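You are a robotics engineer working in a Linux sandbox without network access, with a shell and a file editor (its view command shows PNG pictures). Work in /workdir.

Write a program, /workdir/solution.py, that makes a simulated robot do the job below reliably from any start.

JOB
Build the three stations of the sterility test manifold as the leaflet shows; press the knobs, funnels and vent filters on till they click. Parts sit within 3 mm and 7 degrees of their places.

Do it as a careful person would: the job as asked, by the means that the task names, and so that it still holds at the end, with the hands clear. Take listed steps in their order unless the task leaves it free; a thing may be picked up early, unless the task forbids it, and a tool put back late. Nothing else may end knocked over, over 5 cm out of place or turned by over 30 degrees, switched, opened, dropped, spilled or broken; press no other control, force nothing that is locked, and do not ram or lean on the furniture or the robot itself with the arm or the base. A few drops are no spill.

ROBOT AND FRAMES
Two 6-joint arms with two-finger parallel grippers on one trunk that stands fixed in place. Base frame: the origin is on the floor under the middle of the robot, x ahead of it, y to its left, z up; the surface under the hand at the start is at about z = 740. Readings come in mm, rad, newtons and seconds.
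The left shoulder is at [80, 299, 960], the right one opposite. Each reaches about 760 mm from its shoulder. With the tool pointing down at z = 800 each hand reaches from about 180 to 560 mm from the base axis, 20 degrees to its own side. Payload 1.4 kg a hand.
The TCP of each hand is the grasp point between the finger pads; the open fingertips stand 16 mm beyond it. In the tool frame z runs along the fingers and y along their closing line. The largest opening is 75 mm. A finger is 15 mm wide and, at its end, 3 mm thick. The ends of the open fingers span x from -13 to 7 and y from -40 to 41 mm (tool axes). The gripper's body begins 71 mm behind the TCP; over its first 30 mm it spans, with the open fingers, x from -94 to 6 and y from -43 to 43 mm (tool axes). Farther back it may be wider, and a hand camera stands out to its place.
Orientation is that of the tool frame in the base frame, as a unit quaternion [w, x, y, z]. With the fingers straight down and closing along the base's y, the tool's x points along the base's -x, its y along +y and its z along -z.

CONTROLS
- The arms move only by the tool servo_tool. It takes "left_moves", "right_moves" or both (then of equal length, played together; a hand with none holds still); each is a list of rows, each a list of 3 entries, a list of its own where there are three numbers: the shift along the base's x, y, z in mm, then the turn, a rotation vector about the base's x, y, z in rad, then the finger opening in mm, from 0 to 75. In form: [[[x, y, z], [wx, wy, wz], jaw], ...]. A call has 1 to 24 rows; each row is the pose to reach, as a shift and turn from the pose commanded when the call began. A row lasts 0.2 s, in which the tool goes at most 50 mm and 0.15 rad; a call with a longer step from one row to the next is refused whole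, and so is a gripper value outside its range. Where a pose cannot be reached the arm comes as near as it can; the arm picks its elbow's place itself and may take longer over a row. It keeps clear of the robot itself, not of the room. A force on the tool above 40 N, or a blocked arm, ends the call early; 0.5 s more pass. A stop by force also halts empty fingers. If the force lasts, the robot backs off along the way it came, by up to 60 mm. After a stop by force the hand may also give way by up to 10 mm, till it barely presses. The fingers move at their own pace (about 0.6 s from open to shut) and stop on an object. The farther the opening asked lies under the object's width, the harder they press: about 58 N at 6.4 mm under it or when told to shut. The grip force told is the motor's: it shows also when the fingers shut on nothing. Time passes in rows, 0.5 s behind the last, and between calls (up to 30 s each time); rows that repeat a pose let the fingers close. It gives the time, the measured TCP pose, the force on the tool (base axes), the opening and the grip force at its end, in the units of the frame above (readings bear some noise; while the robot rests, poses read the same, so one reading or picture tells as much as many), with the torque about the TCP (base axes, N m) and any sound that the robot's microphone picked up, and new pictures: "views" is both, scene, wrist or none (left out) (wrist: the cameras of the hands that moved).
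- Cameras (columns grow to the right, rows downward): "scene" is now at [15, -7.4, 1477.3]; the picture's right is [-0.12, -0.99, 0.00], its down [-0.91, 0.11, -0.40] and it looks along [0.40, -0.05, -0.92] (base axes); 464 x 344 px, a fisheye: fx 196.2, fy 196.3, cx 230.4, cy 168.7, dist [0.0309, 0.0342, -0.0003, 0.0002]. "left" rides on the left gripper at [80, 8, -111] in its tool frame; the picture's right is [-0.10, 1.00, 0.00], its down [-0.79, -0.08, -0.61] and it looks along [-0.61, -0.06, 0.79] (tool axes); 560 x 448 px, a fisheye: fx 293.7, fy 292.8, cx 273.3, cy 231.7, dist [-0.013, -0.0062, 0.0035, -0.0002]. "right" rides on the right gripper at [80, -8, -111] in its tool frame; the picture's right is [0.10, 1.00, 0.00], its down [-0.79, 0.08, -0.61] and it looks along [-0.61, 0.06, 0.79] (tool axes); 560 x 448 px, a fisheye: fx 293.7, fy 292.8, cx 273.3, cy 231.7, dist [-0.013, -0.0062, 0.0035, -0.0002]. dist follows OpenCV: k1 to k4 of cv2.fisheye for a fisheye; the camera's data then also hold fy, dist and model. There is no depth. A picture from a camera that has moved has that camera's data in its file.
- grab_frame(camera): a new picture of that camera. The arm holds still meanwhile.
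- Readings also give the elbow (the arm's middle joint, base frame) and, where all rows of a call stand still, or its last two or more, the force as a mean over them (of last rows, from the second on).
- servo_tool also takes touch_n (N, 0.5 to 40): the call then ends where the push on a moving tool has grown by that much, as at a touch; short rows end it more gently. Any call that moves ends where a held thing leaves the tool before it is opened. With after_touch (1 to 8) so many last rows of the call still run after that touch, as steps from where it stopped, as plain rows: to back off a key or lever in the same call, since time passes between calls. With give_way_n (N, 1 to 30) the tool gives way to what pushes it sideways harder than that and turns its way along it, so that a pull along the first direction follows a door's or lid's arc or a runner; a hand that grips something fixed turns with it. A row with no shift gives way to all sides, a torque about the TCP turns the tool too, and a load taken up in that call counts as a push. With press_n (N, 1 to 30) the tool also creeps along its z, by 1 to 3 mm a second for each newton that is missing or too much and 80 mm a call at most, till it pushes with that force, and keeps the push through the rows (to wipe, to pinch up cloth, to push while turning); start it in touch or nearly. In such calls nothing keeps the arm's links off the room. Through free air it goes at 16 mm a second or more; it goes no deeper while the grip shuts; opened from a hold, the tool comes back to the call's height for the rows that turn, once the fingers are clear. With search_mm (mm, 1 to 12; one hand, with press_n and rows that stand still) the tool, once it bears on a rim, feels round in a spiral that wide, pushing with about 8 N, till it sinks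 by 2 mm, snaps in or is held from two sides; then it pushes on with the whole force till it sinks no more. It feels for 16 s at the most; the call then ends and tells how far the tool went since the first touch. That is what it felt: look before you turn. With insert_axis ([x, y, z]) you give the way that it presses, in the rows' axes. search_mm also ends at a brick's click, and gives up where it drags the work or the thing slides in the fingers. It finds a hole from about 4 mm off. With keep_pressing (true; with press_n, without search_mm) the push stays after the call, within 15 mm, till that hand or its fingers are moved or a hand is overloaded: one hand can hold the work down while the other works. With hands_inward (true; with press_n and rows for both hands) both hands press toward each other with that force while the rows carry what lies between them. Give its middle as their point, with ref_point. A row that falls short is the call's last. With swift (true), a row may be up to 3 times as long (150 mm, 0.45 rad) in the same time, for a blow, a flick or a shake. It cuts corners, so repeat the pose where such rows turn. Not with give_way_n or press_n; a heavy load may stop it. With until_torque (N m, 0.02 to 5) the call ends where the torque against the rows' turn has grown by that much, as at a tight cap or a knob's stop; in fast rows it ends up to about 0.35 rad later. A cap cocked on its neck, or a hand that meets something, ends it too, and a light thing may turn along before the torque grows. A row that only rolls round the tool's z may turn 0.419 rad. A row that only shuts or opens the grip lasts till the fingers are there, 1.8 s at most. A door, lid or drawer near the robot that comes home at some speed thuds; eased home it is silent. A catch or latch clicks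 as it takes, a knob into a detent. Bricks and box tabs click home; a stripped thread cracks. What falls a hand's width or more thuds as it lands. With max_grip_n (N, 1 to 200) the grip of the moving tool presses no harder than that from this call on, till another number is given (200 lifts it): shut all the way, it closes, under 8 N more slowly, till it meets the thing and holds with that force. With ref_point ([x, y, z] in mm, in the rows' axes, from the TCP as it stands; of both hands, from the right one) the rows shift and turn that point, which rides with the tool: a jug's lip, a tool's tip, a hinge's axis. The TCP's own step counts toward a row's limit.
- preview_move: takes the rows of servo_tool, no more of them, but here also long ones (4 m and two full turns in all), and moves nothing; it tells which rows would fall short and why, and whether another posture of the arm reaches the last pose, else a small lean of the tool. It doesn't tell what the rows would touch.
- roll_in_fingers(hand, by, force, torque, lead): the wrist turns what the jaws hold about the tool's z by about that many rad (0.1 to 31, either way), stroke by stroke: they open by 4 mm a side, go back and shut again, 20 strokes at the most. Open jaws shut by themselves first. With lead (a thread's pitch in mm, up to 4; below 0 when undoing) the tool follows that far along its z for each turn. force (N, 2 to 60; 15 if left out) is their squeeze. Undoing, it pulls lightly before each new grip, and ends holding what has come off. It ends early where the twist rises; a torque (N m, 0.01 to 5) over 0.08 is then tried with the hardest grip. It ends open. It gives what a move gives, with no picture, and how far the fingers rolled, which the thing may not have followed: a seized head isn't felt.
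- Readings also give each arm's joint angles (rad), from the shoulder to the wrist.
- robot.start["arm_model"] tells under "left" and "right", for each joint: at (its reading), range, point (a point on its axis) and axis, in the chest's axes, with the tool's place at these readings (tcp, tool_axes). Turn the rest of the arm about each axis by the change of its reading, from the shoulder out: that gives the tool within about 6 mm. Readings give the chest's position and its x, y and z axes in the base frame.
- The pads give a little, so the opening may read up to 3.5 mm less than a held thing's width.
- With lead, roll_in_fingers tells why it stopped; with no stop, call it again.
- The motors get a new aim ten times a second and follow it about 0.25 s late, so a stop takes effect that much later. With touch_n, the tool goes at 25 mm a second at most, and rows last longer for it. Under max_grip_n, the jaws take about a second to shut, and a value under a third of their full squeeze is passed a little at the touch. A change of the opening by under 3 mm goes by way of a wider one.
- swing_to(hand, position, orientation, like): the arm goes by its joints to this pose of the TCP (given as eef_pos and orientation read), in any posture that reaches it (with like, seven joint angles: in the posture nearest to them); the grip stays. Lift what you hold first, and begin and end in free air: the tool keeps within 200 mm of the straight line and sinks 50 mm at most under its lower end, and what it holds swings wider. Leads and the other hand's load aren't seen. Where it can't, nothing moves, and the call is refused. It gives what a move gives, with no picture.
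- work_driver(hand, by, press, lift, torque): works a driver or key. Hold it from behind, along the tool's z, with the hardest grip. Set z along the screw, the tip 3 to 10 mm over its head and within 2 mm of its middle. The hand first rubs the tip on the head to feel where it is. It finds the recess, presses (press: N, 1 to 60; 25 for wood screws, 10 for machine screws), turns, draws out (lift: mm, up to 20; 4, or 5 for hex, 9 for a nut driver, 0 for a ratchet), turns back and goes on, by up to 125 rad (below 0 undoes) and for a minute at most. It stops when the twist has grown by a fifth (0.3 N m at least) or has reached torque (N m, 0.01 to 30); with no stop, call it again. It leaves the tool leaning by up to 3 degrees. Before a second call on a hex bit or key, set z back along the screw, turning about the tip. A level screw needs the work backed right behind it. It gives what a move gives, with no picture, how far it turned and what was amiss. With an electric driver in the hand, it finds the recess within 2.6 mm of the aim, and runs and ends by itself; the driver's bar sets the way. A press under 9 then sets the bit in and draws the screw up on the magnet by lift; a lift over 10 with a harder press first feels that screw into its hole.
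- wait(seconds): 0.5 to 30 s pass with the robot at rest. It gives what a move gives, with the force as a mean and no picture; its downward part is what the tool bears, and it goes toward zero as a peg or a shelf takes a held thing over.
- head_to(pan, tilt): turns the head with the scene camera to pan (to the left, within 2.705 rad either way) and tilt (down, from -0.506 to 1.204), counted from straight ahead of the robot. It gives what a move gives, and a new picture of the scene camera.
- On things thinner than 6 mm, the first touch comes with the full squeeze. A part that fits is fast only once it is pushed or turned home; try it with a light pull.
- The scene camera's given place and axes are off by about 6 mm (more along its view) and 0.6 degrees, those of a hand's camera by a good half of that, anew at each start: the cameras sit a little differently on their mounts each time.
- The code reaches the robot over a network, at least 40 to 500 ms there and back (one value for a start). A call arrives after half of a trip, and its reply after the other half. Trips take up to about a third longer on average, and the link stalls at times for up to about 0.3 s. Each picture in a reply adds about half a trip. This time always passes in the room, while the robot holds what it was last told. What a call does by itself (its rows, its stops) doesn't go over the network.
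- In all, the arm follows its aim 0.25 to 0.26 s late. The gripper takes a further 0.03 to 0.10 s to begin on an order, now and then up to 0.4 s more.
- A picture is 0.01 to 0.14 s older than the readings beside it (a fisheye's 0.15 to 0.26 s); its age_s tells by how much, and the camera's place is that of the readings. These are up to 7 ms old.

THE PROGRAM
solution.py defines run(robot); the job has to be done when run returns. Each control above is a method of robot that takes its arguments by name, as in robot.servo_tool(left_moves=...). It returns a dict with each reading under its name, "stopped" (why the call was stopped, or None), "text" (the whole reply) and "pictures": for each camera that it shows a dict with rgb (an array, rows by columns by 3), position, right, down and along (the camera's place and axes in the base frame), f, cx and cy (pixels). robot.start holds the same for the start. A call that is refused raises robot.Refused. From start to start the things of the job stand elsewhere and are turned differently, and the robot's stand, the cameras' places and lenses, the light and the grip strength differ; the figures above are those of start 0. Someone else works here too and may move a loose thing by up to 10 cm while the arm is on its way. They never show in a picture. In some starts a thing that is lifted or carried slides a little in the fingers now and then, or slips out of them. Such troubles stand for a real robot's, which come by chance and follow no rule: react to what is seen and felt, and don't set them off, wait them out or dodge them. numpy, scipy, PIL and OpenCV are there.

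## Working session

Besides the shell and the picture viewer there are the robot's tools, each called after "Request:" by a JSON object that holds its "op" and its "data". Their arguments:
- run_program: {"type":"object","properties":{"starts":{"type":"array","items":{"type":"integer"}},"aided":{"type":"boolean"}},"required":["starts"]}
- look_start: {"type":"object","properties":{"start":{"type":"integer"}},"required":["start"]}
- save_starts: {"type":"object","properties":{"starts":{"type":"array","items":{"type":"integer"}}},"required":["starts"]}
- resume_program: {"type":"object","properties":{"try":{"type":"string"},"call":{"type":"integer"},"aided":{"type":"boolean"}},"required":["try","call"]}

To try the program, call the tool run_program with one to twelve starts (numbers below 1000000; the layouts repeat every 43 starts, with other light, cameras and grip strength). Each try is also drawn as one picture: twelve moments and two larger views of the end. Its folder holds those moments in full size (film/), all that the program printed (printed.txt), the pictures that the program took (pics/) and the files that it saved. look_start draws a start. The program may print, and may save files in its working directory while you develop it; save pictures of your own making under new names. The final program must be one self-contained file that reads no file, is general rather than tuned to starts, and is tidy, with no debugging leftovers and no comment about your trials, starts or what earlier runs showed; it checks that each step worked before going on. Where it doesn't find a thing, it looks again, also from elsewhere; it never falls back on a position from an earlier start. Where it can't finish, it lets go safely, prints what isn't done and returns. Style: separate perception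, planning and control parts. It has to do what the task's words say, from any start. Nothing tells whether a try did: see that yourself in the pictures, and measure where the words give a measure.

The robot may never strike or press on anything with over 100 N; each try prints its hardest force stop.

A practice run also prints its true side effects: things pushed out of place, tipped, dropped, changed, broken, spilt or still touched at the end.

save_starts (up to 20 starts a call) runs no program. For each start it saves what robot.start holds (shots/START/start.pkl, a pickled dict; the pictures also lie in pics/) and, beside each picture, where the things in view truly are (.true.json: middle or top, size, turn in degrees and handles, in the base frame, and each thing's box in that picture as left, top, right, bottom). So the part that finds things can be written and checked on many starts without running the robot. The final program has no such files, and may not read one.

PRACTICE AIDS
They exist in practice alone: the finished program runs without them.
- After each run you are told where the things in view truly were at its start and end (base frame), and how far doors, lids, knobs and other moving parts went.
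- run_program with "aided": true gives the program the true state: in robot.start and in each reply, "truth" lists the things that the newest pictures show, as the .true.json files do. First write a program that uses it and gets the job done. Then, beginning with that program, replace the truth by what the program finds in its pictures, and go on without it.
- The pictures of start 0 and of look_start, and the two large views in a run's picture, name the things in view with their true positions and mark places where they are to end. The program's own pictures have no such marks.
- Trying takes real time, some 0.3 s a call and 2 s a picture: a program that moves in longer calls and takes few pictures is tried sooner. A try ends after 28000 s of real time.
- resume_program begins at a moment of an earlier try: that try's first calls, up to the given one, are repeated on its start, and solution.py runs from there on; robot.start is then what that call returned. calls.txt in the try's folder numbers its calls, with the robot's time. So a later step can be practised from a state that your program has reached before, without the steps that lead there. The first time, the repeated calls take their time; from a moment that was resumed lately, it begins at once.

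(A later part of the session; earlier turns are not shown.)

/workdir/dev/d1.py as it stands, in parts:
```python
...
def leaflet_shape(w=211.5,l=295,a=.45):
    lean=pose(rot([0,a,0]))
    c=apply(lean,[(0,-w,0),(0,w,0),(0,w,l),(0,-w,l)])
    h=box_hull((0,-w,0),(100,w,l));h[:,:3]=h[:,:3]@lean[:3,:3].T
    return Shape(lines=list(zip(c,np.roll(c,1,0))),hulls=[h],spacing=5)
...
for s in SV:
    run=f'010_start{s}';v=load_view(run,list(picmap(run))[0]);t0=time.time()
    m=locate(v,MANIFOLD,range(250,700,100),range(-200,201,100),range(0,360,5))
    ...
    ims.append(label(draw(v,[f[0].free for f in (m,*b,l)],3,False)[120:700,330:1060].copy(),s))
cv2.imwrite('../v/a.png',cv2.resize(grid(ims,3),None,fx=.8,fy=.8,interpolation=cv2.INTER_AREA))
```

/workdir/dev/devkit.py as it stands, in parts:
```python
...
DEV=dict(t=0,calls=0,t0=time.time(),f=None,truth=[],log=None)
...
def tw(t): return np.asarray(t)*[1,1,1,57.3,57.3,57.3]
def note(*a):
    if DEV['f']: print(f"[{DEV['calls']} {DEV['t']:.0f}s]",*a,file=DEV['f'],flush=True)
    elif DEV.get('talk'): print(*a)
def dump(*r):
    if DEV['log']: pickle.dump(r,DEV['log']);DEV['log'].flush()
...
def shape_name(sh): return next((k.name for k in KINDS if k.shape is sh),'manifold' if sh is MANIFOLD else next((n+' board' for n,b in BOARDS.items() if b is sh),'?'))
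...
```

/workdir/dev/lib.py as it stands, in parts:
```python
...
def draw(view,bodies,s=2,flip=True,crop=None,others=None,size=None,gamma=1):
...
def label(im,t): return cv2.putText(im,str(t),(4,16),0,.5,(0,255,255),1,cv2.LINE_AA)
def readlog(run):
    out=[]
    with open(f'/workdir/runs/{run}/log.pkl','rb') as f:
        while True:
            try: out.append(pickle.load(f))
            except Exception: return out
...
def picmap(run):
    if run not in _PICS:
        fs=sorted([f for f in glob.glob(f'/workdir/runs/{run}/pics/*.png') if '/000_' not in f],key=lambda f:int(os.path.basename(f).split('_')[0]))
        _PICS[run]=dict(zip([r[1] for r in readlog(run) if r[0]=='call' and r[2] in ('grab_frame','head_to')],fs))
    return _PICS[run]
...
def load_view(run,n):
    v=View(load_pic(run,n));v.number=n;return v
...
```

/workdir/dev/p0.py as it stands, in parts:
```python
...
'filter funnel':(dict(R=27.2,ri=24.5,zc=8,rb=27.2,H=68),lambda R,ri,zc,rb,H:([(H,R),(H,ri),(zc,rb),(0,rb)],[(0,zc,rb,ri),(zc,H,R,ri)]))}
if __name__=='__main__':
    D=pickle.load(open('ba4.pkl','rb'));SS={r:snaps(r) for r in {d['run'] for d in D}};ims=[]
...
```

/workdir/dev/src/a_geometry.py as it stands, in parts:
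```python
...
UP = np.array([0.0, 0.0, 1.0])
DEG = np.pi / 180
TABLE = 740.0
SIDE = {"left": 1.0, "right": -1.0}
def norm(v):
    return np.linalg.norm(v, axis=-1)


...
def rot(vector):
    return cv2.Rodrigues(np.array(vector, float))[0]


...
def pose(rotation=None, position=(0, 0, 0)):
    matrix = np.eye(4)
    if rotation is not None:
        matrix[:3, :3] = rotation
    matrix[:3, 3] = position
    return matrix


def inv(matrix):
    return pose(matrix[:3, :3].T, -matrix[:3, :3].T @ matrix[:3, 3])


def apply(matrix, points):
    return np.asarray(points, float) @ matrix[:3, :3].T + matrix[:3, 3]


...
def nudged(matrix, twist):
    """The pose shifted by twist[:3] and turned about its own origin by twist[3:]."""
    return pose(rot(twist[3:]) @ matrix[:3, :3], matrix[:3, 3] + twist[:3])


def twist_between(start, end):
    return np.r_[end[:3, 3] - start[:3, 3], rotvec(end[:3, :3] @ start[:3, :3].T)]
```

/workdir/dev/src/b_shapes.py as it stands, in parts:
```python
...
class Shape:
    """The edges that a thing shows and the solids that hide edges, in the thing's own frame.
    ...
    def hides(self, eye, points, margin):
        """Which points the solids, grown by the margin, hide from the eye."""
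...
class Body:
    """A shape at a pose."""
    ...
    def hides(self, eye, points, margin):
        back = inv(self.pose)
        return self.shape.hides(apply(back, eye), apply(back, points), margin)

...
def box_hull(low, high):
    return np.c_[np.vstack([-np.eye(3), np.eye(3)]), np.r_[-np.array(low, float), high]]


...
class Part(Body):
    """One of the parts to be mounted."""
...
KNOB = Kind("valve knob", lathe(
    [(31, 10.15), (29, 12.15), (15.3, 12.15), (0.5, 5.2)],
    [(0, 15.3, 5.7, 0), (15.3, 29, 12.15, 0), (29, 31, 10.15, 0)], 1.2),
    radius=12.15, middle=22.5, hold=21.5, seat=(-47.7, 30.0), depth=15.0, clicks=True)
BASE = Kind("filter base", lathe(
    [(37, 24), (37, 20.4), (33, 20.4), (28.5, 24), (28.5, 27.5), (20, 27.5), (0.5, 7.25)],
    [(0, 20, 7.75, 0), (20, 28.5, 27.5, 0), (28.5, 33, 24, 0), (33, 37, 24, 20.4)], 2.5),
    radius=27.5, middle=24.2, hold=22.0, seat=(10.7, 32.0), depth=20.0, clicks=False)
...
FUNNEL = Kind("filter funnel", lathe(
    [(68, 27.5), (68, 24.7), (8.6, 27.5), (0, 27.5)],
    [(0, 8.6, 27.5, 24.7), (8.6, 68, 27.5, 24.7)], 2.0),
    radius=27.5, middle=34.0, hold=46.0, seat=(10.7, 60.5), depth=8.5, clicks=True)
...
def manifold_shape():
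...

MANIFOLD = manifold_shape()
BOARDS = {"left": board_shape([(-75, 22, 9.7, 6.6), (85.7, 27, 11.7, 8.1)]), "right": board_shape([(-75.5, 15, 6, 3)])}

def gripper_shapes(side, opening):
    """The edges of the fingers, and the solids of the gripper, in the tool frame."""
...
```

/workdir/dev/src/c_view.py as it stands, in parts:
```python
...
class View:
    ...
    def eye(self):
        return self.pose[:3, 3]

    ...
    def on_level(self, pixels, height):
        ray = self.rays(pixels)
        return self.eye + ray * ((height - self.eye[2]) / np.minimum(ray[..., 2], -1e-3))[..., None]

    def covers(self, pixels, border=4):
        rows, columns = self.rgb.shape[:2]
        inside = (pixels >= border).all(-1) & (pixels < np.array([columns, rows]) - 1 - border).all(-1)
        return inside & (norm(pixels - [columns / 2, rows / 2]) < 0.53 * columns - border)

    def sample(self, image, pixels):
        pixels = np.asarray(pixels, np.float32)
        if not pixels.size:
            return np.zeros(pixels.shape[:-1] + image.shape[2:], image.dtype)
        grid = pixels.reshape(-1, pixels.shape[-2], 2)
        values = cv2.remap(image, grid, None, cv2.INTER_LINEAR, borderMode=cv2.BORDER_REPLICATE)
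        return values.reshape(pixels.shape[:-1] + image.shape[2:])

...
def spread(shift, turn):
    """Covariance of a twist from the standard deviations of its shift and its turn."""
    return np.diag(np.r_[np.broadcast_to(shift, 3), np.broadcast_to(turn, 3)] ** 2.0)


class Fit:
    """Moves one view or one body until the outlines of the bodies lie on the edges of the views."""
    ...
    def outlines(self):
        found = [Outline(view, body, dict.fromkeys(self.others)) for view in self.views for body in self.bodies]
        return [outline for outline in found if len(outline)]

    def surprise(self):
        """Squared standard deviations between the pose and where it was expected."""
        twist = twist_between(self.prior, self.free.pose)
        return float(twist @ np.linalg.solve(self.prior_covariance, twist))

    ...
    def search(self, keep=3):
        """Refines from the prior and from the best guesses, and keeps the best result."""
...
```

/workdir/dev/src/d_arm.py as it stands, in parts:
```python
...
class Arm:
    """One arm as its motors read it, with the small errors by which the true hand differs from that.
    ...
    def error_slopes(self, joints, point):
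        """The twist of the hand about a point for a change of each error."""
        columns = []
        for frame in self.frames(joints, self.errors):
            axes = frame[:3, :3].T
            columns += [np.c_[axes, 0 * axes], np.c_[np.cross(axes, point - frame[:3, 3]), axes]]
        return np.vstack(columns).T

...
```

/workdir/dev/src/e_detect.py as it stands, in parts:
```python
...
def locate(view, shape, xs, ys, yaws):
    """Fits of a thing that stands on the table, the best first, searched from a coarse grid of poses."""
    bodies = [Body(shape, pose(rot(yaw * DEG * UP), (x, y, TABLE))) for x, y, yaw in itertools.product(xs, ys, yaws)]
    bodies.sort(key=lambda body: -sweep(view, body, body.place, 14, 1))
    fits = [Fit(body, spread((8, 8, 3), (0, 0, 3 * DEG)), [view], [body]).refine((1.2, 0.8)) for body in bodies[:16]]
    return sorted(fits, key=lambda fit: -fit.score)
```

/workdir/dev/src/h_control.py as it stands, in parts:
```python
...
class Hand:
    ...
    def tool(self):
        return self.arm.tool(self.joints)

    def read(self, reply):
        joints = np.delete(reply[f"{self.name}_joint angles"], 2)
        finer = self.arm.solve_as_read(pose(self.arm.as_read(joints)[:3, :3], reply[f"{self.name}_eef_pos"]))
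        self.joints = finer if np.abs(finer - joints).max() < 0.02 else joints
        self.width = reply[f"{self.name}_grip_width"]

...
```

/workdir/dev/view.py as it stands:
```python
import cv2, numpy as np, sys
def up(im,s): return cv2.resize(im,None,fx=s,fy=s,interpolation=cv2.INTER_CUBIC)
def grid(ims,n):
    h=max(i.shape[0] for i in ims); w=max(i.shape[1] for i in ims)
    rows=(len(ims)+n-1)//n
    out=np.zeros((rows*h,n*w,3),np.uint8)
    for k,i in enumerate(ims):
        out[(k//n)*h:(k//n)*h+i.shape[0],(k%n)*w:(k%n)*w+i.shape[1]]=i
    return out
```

View /workdir/v/a.png

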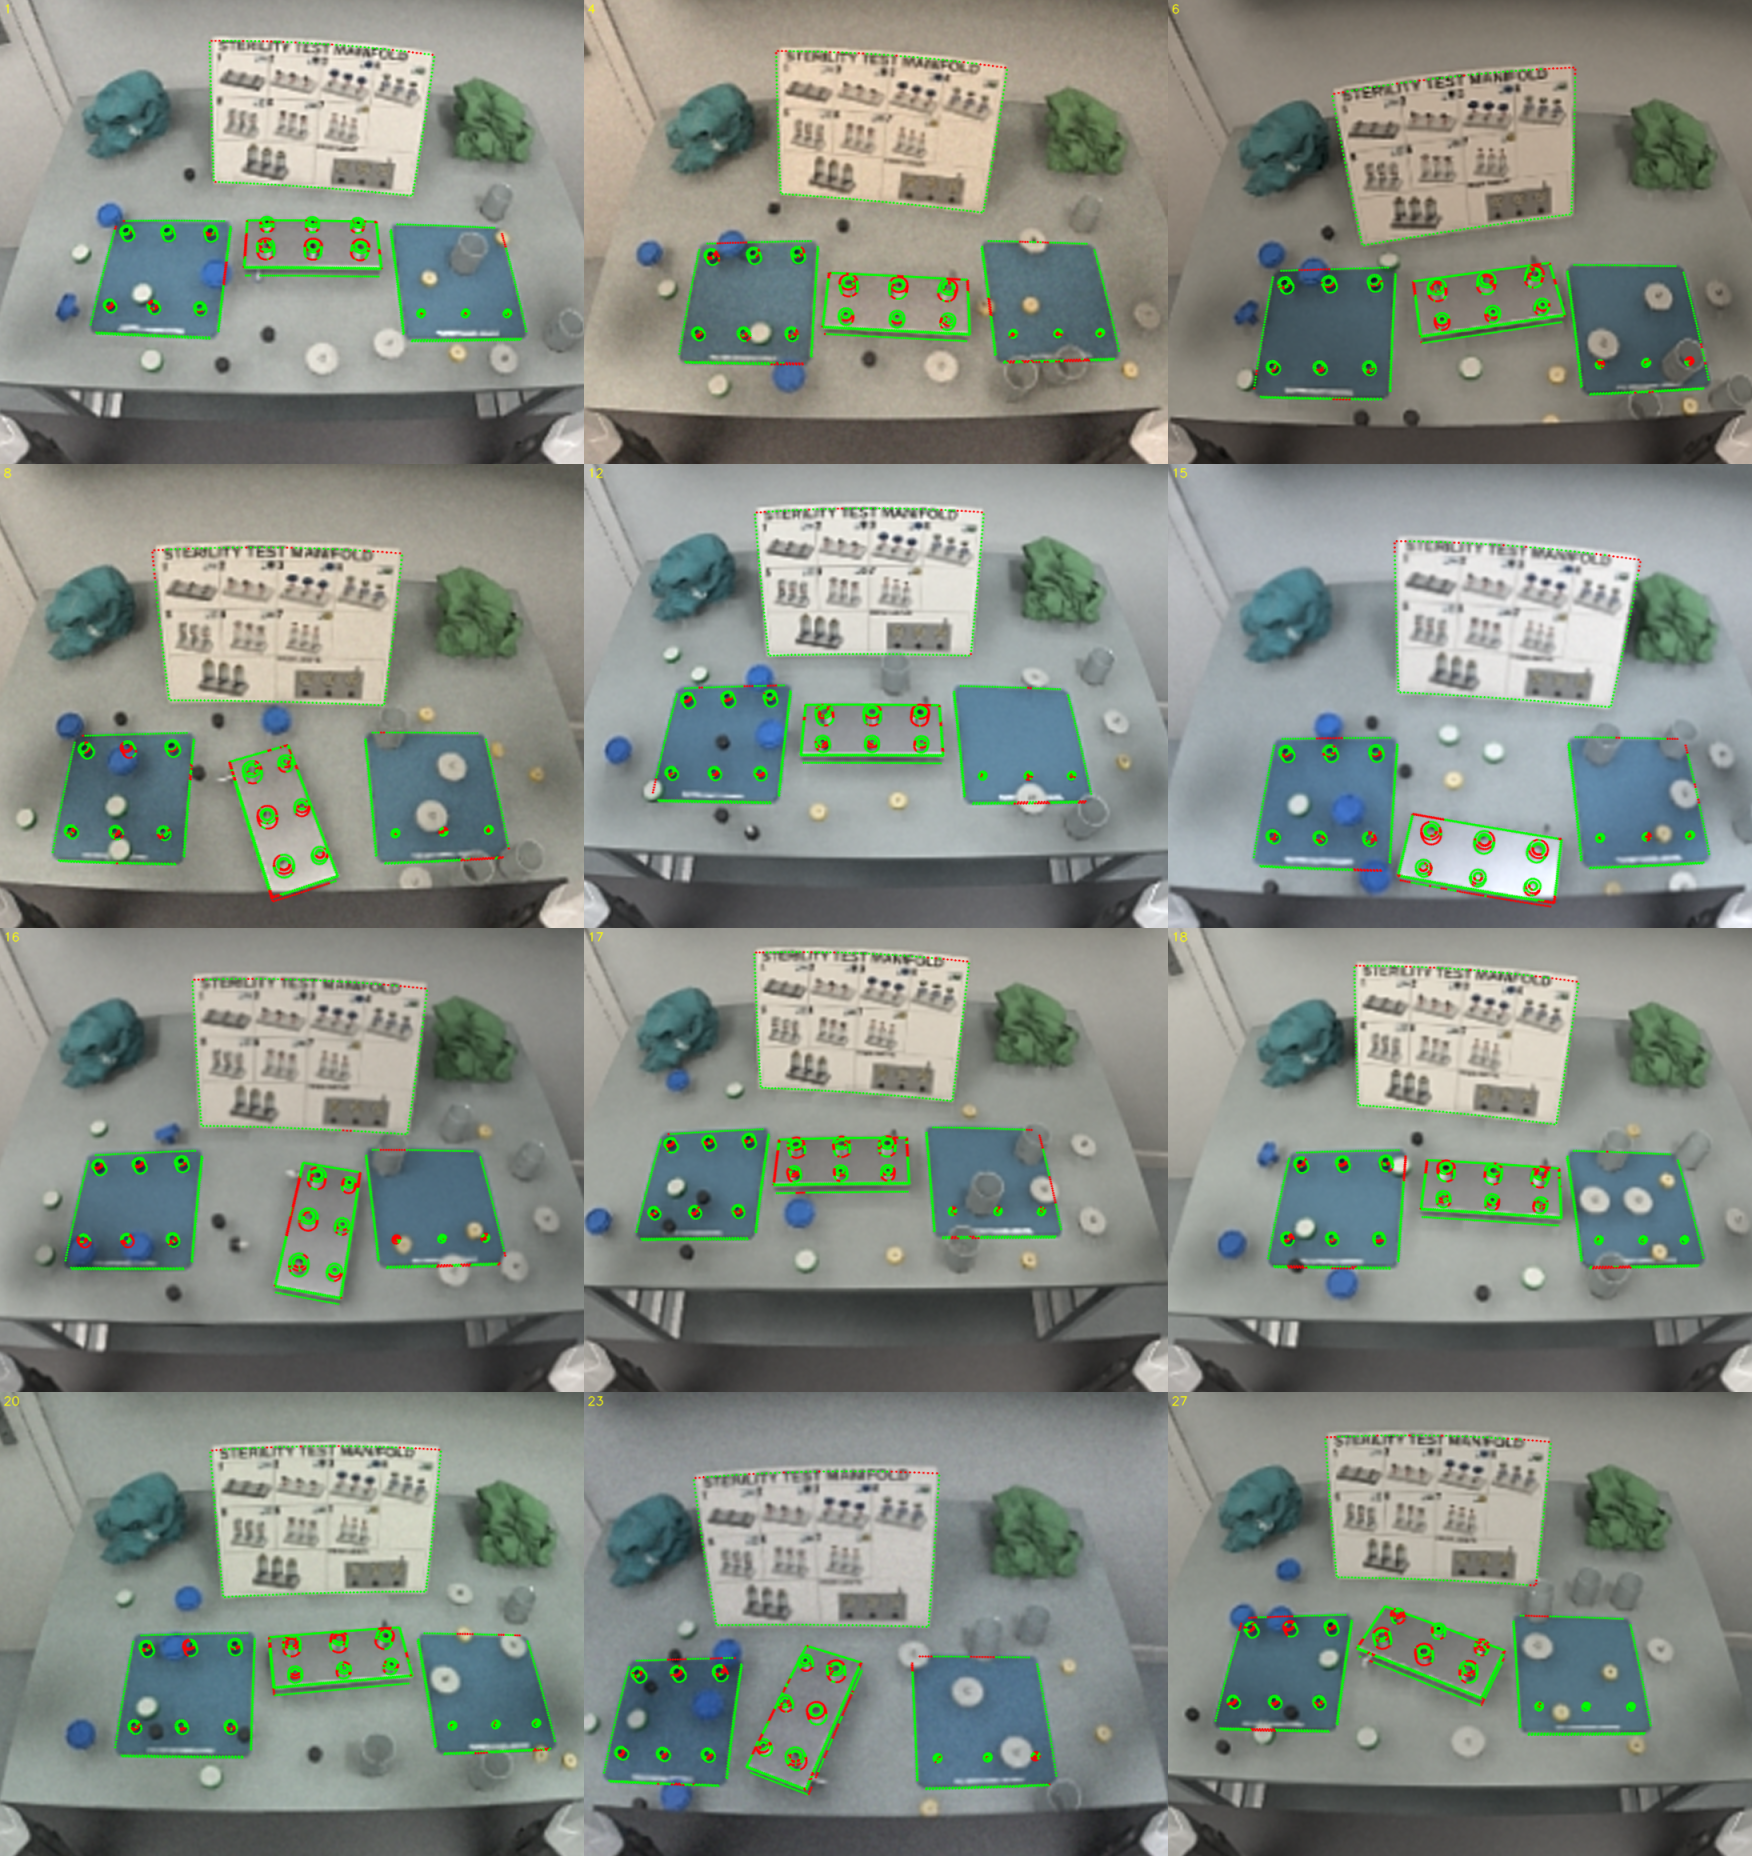

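```bash
cd /workdir/dev; cat devba.py ba6.py; python3 - <<'E'
import re
s=open('src/b_shapes.py').read()
s=s.replace('''MANIFOLD = manifold_shape()
''','''def leaflet_shape(half_width=211.5, length=305, lean=0.45):
    leaning = rot([0, lean, 0])
    corners = np.array([(0, -half_width, 0), (0, half_width, 0), (0, half_width, length), (0, -half_width, length)]) @ leaning.T
    hull = box_hull((0, -half_width, 0), (200, half_width, length))
    hull[:, :3] = hull[:, :3] @ leaning.T
    return Shape(lines=list(zip(corners, np.roll(corners, 1, 0))), hulls=[hull], spacing=5)


MANIFOLD, LEAFLET = manifold_shape(), leaflet_shape()
''')
open('src/b_shapes.py','w').write(s)
E
cat > src/f_world.py <<'E'
# ======================================================================================
# Perception: what stands where
# ======================================================================================


class World:
    """Where the things are, with a Kalman filter over the arms' errors and the landmarks' places."""

    def __init__(self, arms):
        self.arms = arms
        self.landmarks = [Body(shape, pose()) for shape in (MANIFOLD, *BOARDS.values())]
        self.manifold, *self.boards = self.landmarks
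        self.scenery, self.loose, self.mounted = [], [], []
        sizes = np.r_[Arm.ERROR_SIZES.ravel(), Arm.ERROR_SIZES.ravel()]
        self.covariance = np.diag(np.r_[sizes, np.zeros(9)] ** 2)
        self.drift = np.diag(np.r_[0.03 * sizes, [0.3, 0.3, 0.1 * DEG] * 3] ** 2)

    def seated(self, kind, station):
        return Part(kind, self.manifold.pose @ pose(None, (station, *kind.seat)))

    def built(self):
        return [self.manifold] + [self.seated(*seat) for seat in self.mounted]

    def things(self):
        return self.built() + self.boards + self.scenery + self.loose

    def columns(self, owner):
        """Where the errors of an arm or the place of a landmark lie in the filter's state."""
        if owner in self.arms:
            return 48 * self.arms.index(owner) + np.arange(48)
        return 96 + 3 * self.landmarks.index(owner) + np.arange(3)

    def put(self, landmark, at):
        """Takes a rough new pose for a landmark and forgets its old one."""
        columns = self.columns(landmark)
        landmark.pose = pose(rot(np.arctan2(at[1, 0], at[0, 0]) * UP), (*at[:2, 3], TABLE))
        self.covariance[columns] = self.covariance[:, columns] = 0
        self.covariance[columns, columns] = np.array([8, 8, 1.5 * DEG]) ** 2

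    def register(self, view, landmarks):
        """Fits a hand's view to landmarks, learns from the result, and returns those that it found."""
        play = self.columns(view.arm)[-6:]
        self.covariance += self.drift
        self.covariance[play] = self.covariance[:, play] = view.arm.errors[-1] = 0
        self.covariance[play, play] = Arm.ERROR_SIZES[-1] ** 2
        view.pose = view.arm.tool(view.joints) @ view.arm.camera
        return [landmark for landmark in landmarks if self.match(view, landmark)]

    def match(self, view, landmark):
        arm, place = view.arm, self.columns(landmark)
        slopes = np.zeros((6, len(self.covariance)))
        slopes[:, self.columns(arm)] = arm.error_slopes(view.joints, view.eye)
        slopes[:, place] = -np.c_[np.eye(6)[:, :2], np.r_[np.cross(UP, view.eye - landmark.place), UP]]
        built, firm = self.built(), [landmark]
        if landmark is self.manifold:
            firm += [part for part in built[1:] if part.kind in (KNOB, BASE, FUNNEL)]
        fit = Fit(view, slopes @ self.covariance @ slopes.T, [view], firm, built + self.loose)
        if norm(landmark.place - view.eye) > 480 or sum(map(len, fit.outlines())) < 0.2 * len(landmark.shape.points):
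            return False
        fit.search()
        note(f"register {shape_name(landmark.shape)} pic {view.number} score {fit.score:.2f} n {fit.count} surprise {fit.surprise():.1f}", tw(twist_between(fit.prior, view.pose)))  #D
        if fit.score < 0.42 or fit.surprise() > 40:
            view.pose = fit.prior
            return False
        gain = self.covariance @ slopes.T @ np.linalg.inv(fit.prior_covariance)
        change = gain @ twist_between(fit.prior, view.pose)
        self.covariance -= gain @ (fit.prior_covariance - fit.covariance) @ gain.T
        seen_from = inv(landmark.pose) @ view.pose
        for each in self.arms:
            each.errors += change[self.columns(each)].reshape(8, 6)
        for each in self.landmarks:
            each.pose = nudged(each.pose, np.insert(change[self.columns(each)], 2, [0, 0, 0]))
        view.pose = landmark.pose @ seen_from
        arm.errors[-1] += twist_between(pose(), inv(arm.tool(view.joints)) @ view.pose @ inv(arm.camera))
        return True
E
cat > d2.py <<'E'
exec(open('lib.py').read())
def survey_views(run,arms):
    V=[]
    for r in readlog(run):
        if r[0]=='view':
            v=load_view(run,r[1]);v.arm=arms[r[2]];v.joints=r[3];v.width=r[4];V.append(v)
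    return V
def setup(s):
    run=f'010_start{s}';sc=load_view(run,list(picmap(run))[0]);arms={n:Arm(n) for n in SIDE};w=World(list(arms.values()))
    w.put(w.manifold,locate(sc,MANIFOLD,range(250,700,100),range(-200,201,100),range(0,360,5))[0].free.pose)
    for b,sd in zip(w.boards,(1,-1)): w.put(b,locate(sc,b.shape,range(300,700,100),[sd*230,sd*330],range(-12,13,3))[0].free.pose)
    w.scenery=[locate(sc,LEAFLET,range(500,900,80),range(-160,161,80),range(-21,22,3))[0].free]
    V=survey_views(run,arms)
    for a in arms.values():
        fs=[]
        for v in V:
            if v.arm is a:
                v.pose=a.camera;f=Fit(v,spread(3,.3*DEG),[v],[Body(gripper_shapes(a.side,v.width)[0],pose())]).search();fs.append((f.score,v.pose))
                note('fingers',round(f.score,2),tw(twist_between(f.prior,v.pose)))
        a.camera=max(fs,key=lambda f:f[0])[1]
    for v in V: v.screens=[Body(gripper_shapes(v.arm.side,v.width)[1],inv(v.arm.camera))]
    for k in (2,1,3,0,4,5,8,7,9,6,10,11):
        w.register(V[k],w.landmarks)
    return run,w,V,sc
if __name__=='__main__':
    DEV['talk']=1
    for s in map(int,sys.argv[1:]):
        t0=time.time();run,w,V,sc=setup(s);print(s,time.time()-t0,[l.place for l in w.landmarks])
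        cv2.imwrite('../v/a.png',grid([label(draw(v,w.landmarks+w.scenery,1),v.number) for v in V],3))
E
python3 d2.py 16 6
```

```text
from lib import *
def shape_ba(items,make,x0,xs,blurs=(3,3,2,2,1.5,1.5,1,1,1,.7,.7,.7),verbose=True):
    """items: list of dict(view, body, free='view'|'body', prior sigma(6), others). Shape parameters x shared."""
    x=np.array(x0,float)+np.random.default_rng(1).uniform(.002,.009,len(x0));n=len(x)
    for it in items: it.setdefault('p0',it[it['free']].pose.copy())
    for blur in blurs:
        sh=make(x);dsh=[make(x+1e-4*e) for e in np.eye(n)]
        H=np.zeros((n+6*len(items),)*2);g=np.zeros(len(H));H[:n,:n]=np.diag(1/np.square(xs));g[:n]=(x0-x)/np.square(xs);sc=[];rs=[]
        for j,it in enumerate(items):
            v,b=it['view'],it['body'];b.shape=sh
            o=Outline(v,b,it.get('others',()));o.find_edges(max(3,2.5*blur));m,w=o.misses(blur)
            f=it[it['free']];J=o.slopes(f.pose[:3,3]);rate=J[:,:3]@b.pose[:3,:3]
            if it['free']=='view': J=-J
            eye=apply(inv(b.pose),v.eye)
            Js=np.array([((d.edges(eye)[0][o.index]-o.local)*rate).sum(1)/1e-4 for d in dsh]).T
            A=np.c_[Js,J];ix=np.r_[0:n,n+6*j:n+6*j+6]
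            H[np.ix_(ix,ix)]+=A.T@(A*w[:,None])/blur**2;g[ix]+=A.T@(w*m)/blur**2
            k=ix[n:];s=np.array(it['sigma'],float);H[k,k]+=1/s**2;g[k]+=twist_between(f.pose,it['p0'])/s**2
            sc.append(w.mean());rs.append(np.sqrt((w*m*m).sum()/w.sum()));it['score']=w.mean()
        d=np.linalg.solve(H,g);x+=d[:n]
        for j,it in enumerate(items): f=it[it['free']];f.pose=nudged(f.pose,d[n+6*j:n+6*j+6])
    if verbose: print('score',np.round(sc,2),'rms',np.mean(rs).round(2))
    return x,np.sqrt(np.diag(np.linalg.inv(H))[:n])
# lens check on the flat leaflet: dense patch matches on its plane, then bundle adjustment
from ba3 import *
from scipy.optimize import least_squares
D=pickle.load(open('ba4.pkl','rb'))
out={}
for run in sorted({d['run'] for d in D}):
    S=snaps(run)
    E=[d for d in D if d['run']==run and d['tag']!='step']
    V=[View(S[d['i']]['P']) for d in E];F=[];sift=cv2.SIFT_create(2500,contrastThreshold=0.02)
    for v,d in zip(V,E):
        v.pose=d['cam'];g=cv2.cvtColor(v.rgb,cv2.COLOR_RGB2GRAY)
        dark=cv2.morphologyEx((g<70).astype(np.uint8),cv2.MORPH_OPEN,np.ones((9,9)));dark[:170]=0;dark[330:,90:470]=1
        k,de=sift.detectAndCompute(g,1-cv2.dilate(dark,np.ones((17,17))));s=np.array([x.size<7 for x in k]);F.append((np.array([x.pt for x in k])[s]-0.25,de[s]))
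    bf=cv2.BFMatcher();pairs=[]
    def epi(a,b,p,q):
        r1,r2=a.rays(p),b.rays(q);t=b.eye-a.eye;n1,n2=np.cross(t,r1),np.cross(t,r2)
        return (n1*r2).sum(1)/np.hypot(norm(n1),norm(n2))*293
    for i in range(len(V)):
        for j in range(i):
            m=[a for a,b in bf.knnMatch(F[i][1],F[j][1],k=2) if a.distance<.7*b.distance]
            if len(m)<8 or norm(V[i].eye-V[j].eye)<25: continue
            p,q=F[i][0][[a.queryIdx for a in m]],F[j][0][[a.trainIdx for a in m]];s=np.abs(epi(V[i],V[j],p,q))<3
            if s.sum()>8: pairs.append((i,j,p[s],q[s]))
    P=S[E[0]['i']]['P']
    def res(x,free=1):
        for k,(v,d) in enumerate(zip(V,E)):
            y=free*(x[:5] if d['hand']=='left' else x[5:10])
            v.focal=np.array([P['f'],P['fy']])+[y[0],y[0]+y[4]];v.centre=np.array([P['cx'],P['cy']])+y[1:3];v.dist=P['dist']+[y[3]*.01,0,0,0]
            v.pose=nudged(d['cam'],x[10+6*k:16+6*k]*[1,1,1,.004,.004,.004])
        return np.concatenate([epi(V[i],V[j],p,q) for i,j,p,q in pairs]+[x[10:]*.08,x[:10]*.01])
    r0=least_squares(res,np.zeros(10+6*len(V)),loss='soft_l1',f_scale=.3,max_nfev=12,args=(0,))
    r=least_squares(res,r0.x,loss='soft_l1',f_scale=.3,max_nfev=12);res(r.x)
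    print(run,len(r.fun),'cost',round(r0.cost,1),round(r.cost,1),r.x[:5],r.x[5:10],'sd',.25*np.sqrt(np.diag(np.linalg.inv(r.jac.T@r.jac)))[:5],'pose change',np.abs(r0.x[10:].reshape(-1,6)).mean(0))
    for v,d in zip(V,E): out[run,d['i']]=v.pose
pickle.dump(out,open('ba6.pkl','wb'))
fingers 0.73 [0.16 0.25 1.23 0.16 0.12 0.  ]
fingers 0.7 [ 0.21  0.24  1.43  0.17  0.04 -0.01]
fingers 0.7 [0.19 0.25 1.28 0.15 0.1  0.01]
fingers 0.73 [0.12 0.24 1.32 0.09 0.13 0.04]
fingers 0.73 [ 0.24  0.16  1.24  0.15  0.12 -0.03]
fingers 0.75 [ 0.29  0.21  1.28  0.15  0.09 -0.01]
fingers 0.75 [ 4.42  2.29 -3.51 -0.43  0.09  0.12]
fingers 0.73 [ 4.47  2.32 -3.44 -0.43  0.08  0.14]
fingers 0.74 [ 4.52  2.18 -3.5  -0.45  0.09  0.1 ]
fingers 0.72 [ 4.43  2.08 -3.32 -0.43  0.08  0.04]
fingers 0.75 [ 4.39  2.19 -3.52 -0.46  0.11  0.1 ]
fingers 0.74 [ 4.56  2.19 -3.47 -0.45  0.06  0.1 ]
register manifold pic 9 score 0.61 n 999 surprise 2.8 [-1.13 10.27  6.28  1.14  2.07  1.77]
register left board pic 9 score 0.58 n 423 surprise 12.0 [ 5.12  6.71 -3.4  -0.72  0.06 -0.37]
register manifold pic 7 score 0.59 n 466 surprise 4.6 [ 1.95 -1.11  0.47  0.04 -0.15  0.34]
register left board pic 7 score 0.51 n 422 surprise 2.4 [-0.2   0.73 -1.59 -0.21 -0.03  0.11]
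register manifold pic 11 score 0.57 n 415 surprise 1.2 [-0.27  0.4   0.54 -0.18 -0.35  0.02]
register left board pic 11 score 0.62 n 393 surprise 4.5 [-0.88 -0.59 -1.08 -0.04  0.17  0.08]
register left board pic 5 score 0.57 n 426 surprise 6.4 [-2.96 -3.97 -0.45 -0.54 -0.38  0.34]
register left board pic 14 score 0.61 n 261 surprise 0.7 [ 0.26  0.88 -0.42 -0.12  0.18  0.03]
register left board pic 16 score 0.59 n 494 surprise 5.3 [-2.71  0.65 -0.85  0.01  0.02  0.16]
register manifold pic 23 score 0.58 n 1022 surprise 4.0 [-4.16 -1.95 -2.06  2.11 -0.81  2.17]
register right board pic 23 score 0.61 n 184 surprise 2.9 [ 2.39  3.92  0.42 -0.25 -0.1   0.78]
register manifold pic 21 score 0.55 n 1027 surprise 4.7 [-0.83  0.78 -0.04 -0.06 -0.5  -0.29]
register right board pic 21 score 0.55 n 291 surprise 1.3 [-0.59 -0.14 -0.94  0.14 -0.11 -0.07]
register manifold pic 25 score 0.58 n 738 surprise 1.0 [ 0.49 -0.56  1.39 -0.11  0.05 -0.04]
register right board pic 25 score 0.58 n 239 surprise 7.4 [-1.26  1.09 -1.07  0.09 -0.02 -0.11]
register right board pic 19 score 0.50 n 346 surprise 1.6 [ 0.54  1.19 -1.23  0.25 -0.28 -0.04]
register right board pic 28 score 0.65 n 126 surprise 1.3 [-1.41  0.74 -0.03  0.07  0.11  0.03]
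register manifold pic 30 score 0.59 n 371 surprise 0.8 [-0.15 -0.24 -0.57 -0.08  0.01 -0.14]
register right board pic 30 score 0.60 n 280 surprise 5.4 [-2.29 -0.59  0.62 -0.04 -0.01 -0.18]
16 6.86212158203125 [array([404.57, -45.78, 740.  ]), array([457.67, 286.55, 740.  ]), array([ 461.74, -275.14,  740.  ])]
fingers 0.72 [ 0.28 -0.07  2.33 -0.2   0.3   0.1 ]
fingers 0.73 [ 0.27 -0.1   2.36 -0.19  0.3   0.11]
fingers 0.73 [ 0.36 -0.11  2.39 -0.22  0.3   0.11]
fingers 0.74 [ 0.29 -0.11  2.44 -0.28  0.3   0.14]
fingers 0.74 [ 0.39 -0.2   2.36 -0.19  0.29  0.04]
fingers 0.72 [ 0.42 -0.09  2.36 -0.16  0.28  0.08]
fingers 0.75 [-2.05  4.77  0.49 -0.19 -0.   -0.06]
fingers 0.73 [-2.    4.69  0.61 -0.22 -0.03 -0.09]
fingers 0.73 [-1.93  4.65  0.59 -0.19 -0.03 -0.12]
fingers 0.72 [-2.02  4.67  0.67 -0.1  -0.02 -0.16]
fingers 0.72 [-1.98  4.72  0.53 -0.22 -0.02 -0.06]
fingers 0.73 [-1.9   4.74  0.5  -0.18 -0.03 -0.06]
register manifold pic 9 score 0.61 n 1004 surprise 6.0 [-3.7  10.    4.97 -1.36  2.53  2.68]
register left board pic 9 score 0.59 n 272 surprise 15.6 [ 0.88  5.18 -2.93 -0.56  0.27  0.59]
register manifold pic 7 score 0.49 n 588 surprise 6.8 [ 2.32 -1.76  0.66 -0.19  0.34  0.6 ]
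register left board pic 7 score 0.59 n 470 surprise 5.4 [ 0.2  -0.21 -1.82 -0.11 -0.24  0.18]
register manifold pic 11 score 0.57 n 677 surprise 1.8 [ 0.69  0.58  0.75 -0.19 -0.29  0.11]
register left board pic 11 score 0.51 n 537 surprise 4.0 [-0.39 -0.17 -1.33 -0.05  0.28  0.14]
register left board pic 5 score 0.54 n 567 surprise 4.3 [-1.84 -1.59  1.1  -0.43 -0.37  0.2 ]
register left board pic 14 score 0.52 n 205 surprise 2.4 [ 0.47 -0.75 -0.02 -0.25  0.29 -0.16]
register left board pic 16 score 0.55 n 275 surprise 2.4 [-0.23  0.57 -1.02  0.11  0.18  0.01]
register manifold pic 23 score 0.56 n 1077 surprise 0.7 [-7.26 -5.49  1.78 -0.54  1.05 -0.23]
register left board pic 23 score 0.57 n 459 surprise 5.7 [ 0.15  2.05  1.06 -0.29  0.32 -0.22]
register manifold pic 21 score 0.54 n 793 surprise 5.8 [ 2.63  1.23  0.39  0.17 -0.03 -0.35]
register right board pic 21 score 0.57 n 344 surprise 9.7 [ 8.74  2.86 -2.14  0.43 -0.2   0.48]
register manifold pic 25 score 0.61 n 802 surprise 1.6 [ 0.92  0.69  0.15  0.29  0.04 -0.11]
register right board pic 25 score 0.51 n 232 surprise 15.5 [-2.64  0.49 -1.82  0.23 -0.01  0.06]
register right board pic 19 score 0.57 n 357 surprise 8.0 [-0.06  5.19 -0.77  0.47 -0.55 -0.24]
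register right board pic 28 score 0.60 n 178 surprise 1.2 [-0.45  0.39 -0.5   0.16  0.01  0.18]
register manifold pic 30 score 0.55 n 303 surprise 1.4 [-0.83  0.5  -0.36 -0.09  0.18 -0.02]
6 6.731304407119751 [array([411.75, -56.15, 740.  ]), array([356.48, 231.05, 740.  ]), array([ 354.02, -329.99,  740.  ])]
```

View /workdir/v/a.png

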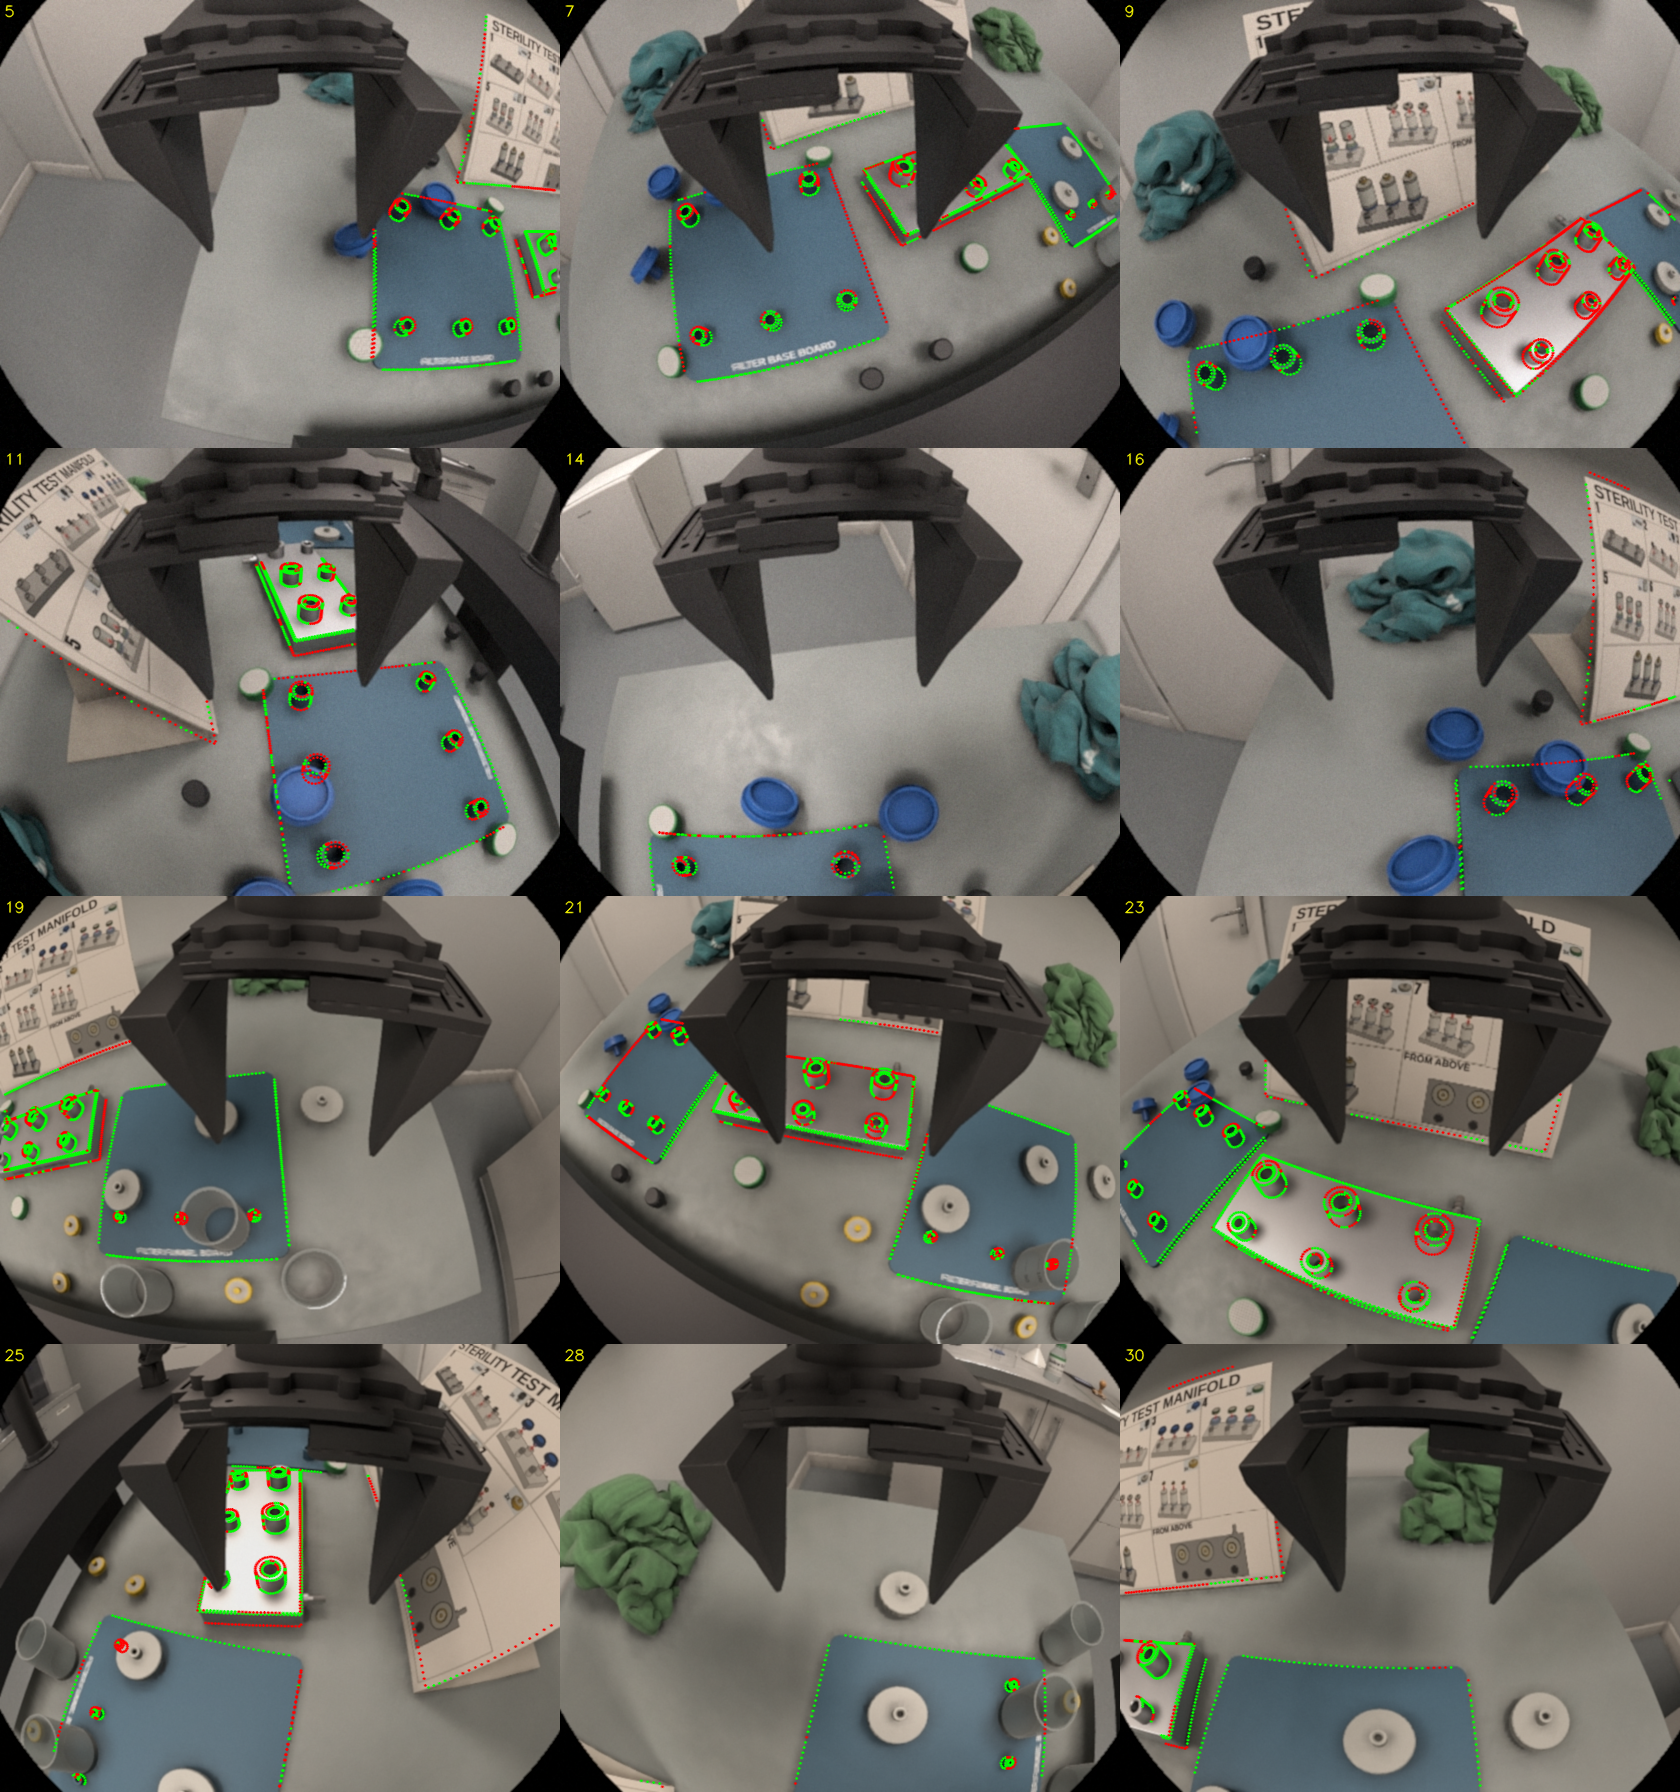

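```bash
cd /workdir/dev; sed -i 's/for k in (2,1,3,0,4,5,8,7,9,6,10,11):/for k in 2*(2,1,3,0,4,5,8,7,9,6,10,11):/' d2.py
cat >> d2.py <<'E'
def cached(s,redo=False):
    f=f'/tmp/setup{s}.pkl'
    if redo or not os.path.exists(f):
        run,w,V,sc=setup(s);pickle.dump(([(a.errors,a.camera) for a in w.arms],[b.pose for b in w.landmarks+w.scenery],[v.pose for v in V],w.covariance),open(f,'wb'))
    A,B,P,C=pickle.load(open(f,'rb'));run=f'010_start{s}';arms={n:Arm(n) for n in SIDE};w=World(list(arms.values()));w.scenery=[Body(LEAFLET,pose())];w.covariance=C
    for a,x in zip(w.arms,A): a.errors,a.camera=x
    for b,p in zip(w.landmarks+w.scenery,B): b.pose=p
    V=survey_views(run,arms)
    for v,p in zip(V,P): v.pose=p;v.screens=[Body(gripper_shapes(v.arm.side,v.width)[1],inv(v.arm.camera))]
    return run,w,V
E
cat > d3.py <<'E'
__name__='x';exec(open('d2.py').read())
ims=[]
for s in SV:
    run,w,V=cached(s)
    for k in (1,7):
        v=V[k];rgb=cv2.GaussianBlur(v.rgb.astype(np.float32),(0,0),1)+4
        g=np.stack(np.meshgrid(np.arange(0,560,8),np.arange(0,448,8)),-1).reshape(-1,2).astype(float);P=v.on_level(g,740)
        ok=v.covers(g)&(P[:,0]>w.boards[0].place[0]-200)&(P[:,0]<w.boards[0].place[0]+200)&(abs(P[:,1])<550)&~v.screens[0].hides(np.zeros(3),apply(inv(v.pose),P),3)
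        for b in w.things(): ok&=~b.hides(v.eye,P,3)
        ref=np.median(v.sample(rgb,g[ok][None])[0],0);print(s,k,ok.sum(),ref,ref/ref[1])
        l=np.log(rgb/ref);r,gr,b=cv2.split(l)
        im=np.dstack([128+200*(b+r-2*gr),128+100*gr,128+200*(r-gr)])
        m=np.zeros_like(v.rgb)+v.rgb//3
        m[(b-gr>.3)]=(0,0,255);m[(gr-r>.13)&(gr-b>.13)]=(0,255,0);m[(r-b>.28)&(r>gr)]=(255,255,0);m[(l.max(2)<-.6)&(abs(b-r)<.2)]=(255,0,255);m[(r-gr>.03)&(r-b<.2)&(gr>-.1)]=(255,255,255)
        ims.append(cv2.resize(m[::-1,::-1,::-1],None,fx=.7,fy=.7,interpolation=cv2.INTER_AREA))
cv2.imwrite('../v/a.png',grid(ims,4))
E
python3 d3.py
```

```text
1 1 839 [181.23 185.21 188.2 ] [0.98 1.   1.02]
1 7 784 [167.16 170.66 165.66] [0.98 1.   0.97]
4 1 944 [183.05 175.71 161.33] [1.04 1.   0.92]
4 7 922 [154.62 146.42 130.77] [1.06 1.   0.89]
6 1 1142 [141.91 139.37 133.65] [1.02 1.   0.96]
6 7 1041 [135.22 130.66 119.99] [1.03 1.   0.92]
8 1 926 [189.78 195.18 183.7 ] [0.97 1.   0.94]
8 7 1023 [184.96 180.7  167.12] [1.02 1.   0.92]
12 1 821 [174.67 170.26 162.32] [1.03 1.   0.95]
12 7 800 [166.28 171.63 170.79] [0.97 1.   1.  ]
15 1 953 [156.95 165.1  168.01] [0.95 1.   1.02]
15 7 842 [127.98 131.45 131.63] [0.97 1.   1.  ]
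16 1 829 [173.64 170.63 163.52] [1.02 1.   0.96]
16 7 691 [130.08 133.25 131.52] [0.98 1.   0.99]
17 1 640 [152.54 155.7  154.84] [0.98 1.   0.99]
17 7 705 [161.45 159.6  150.14] [1.01 1.   0.94]
18 1 880 [168.15 164.46 159.43] [1.02 1.   0.97]
18 7 745 [155.74 157.97 154.61] [0.99 1.   0.98]
20 1 1002 [153.74 157.79 146.34] [0.97 1.   0.93]
20 7 959 [146.09 143.09 128.67] [1.02 1.   0.9 ]
23 1 914 [128.29 132.9  134.19] [0.97 1.   1.01]
23 7 1045 [124.63 126.26 125.72] [0.99 1.   1.  ]
27 1 839 [165.91 166.86 156.49] [0.99 1.   0.94]
27 7 820 [168.97 172.71 164.47] [0.98 1.   0.95]
```

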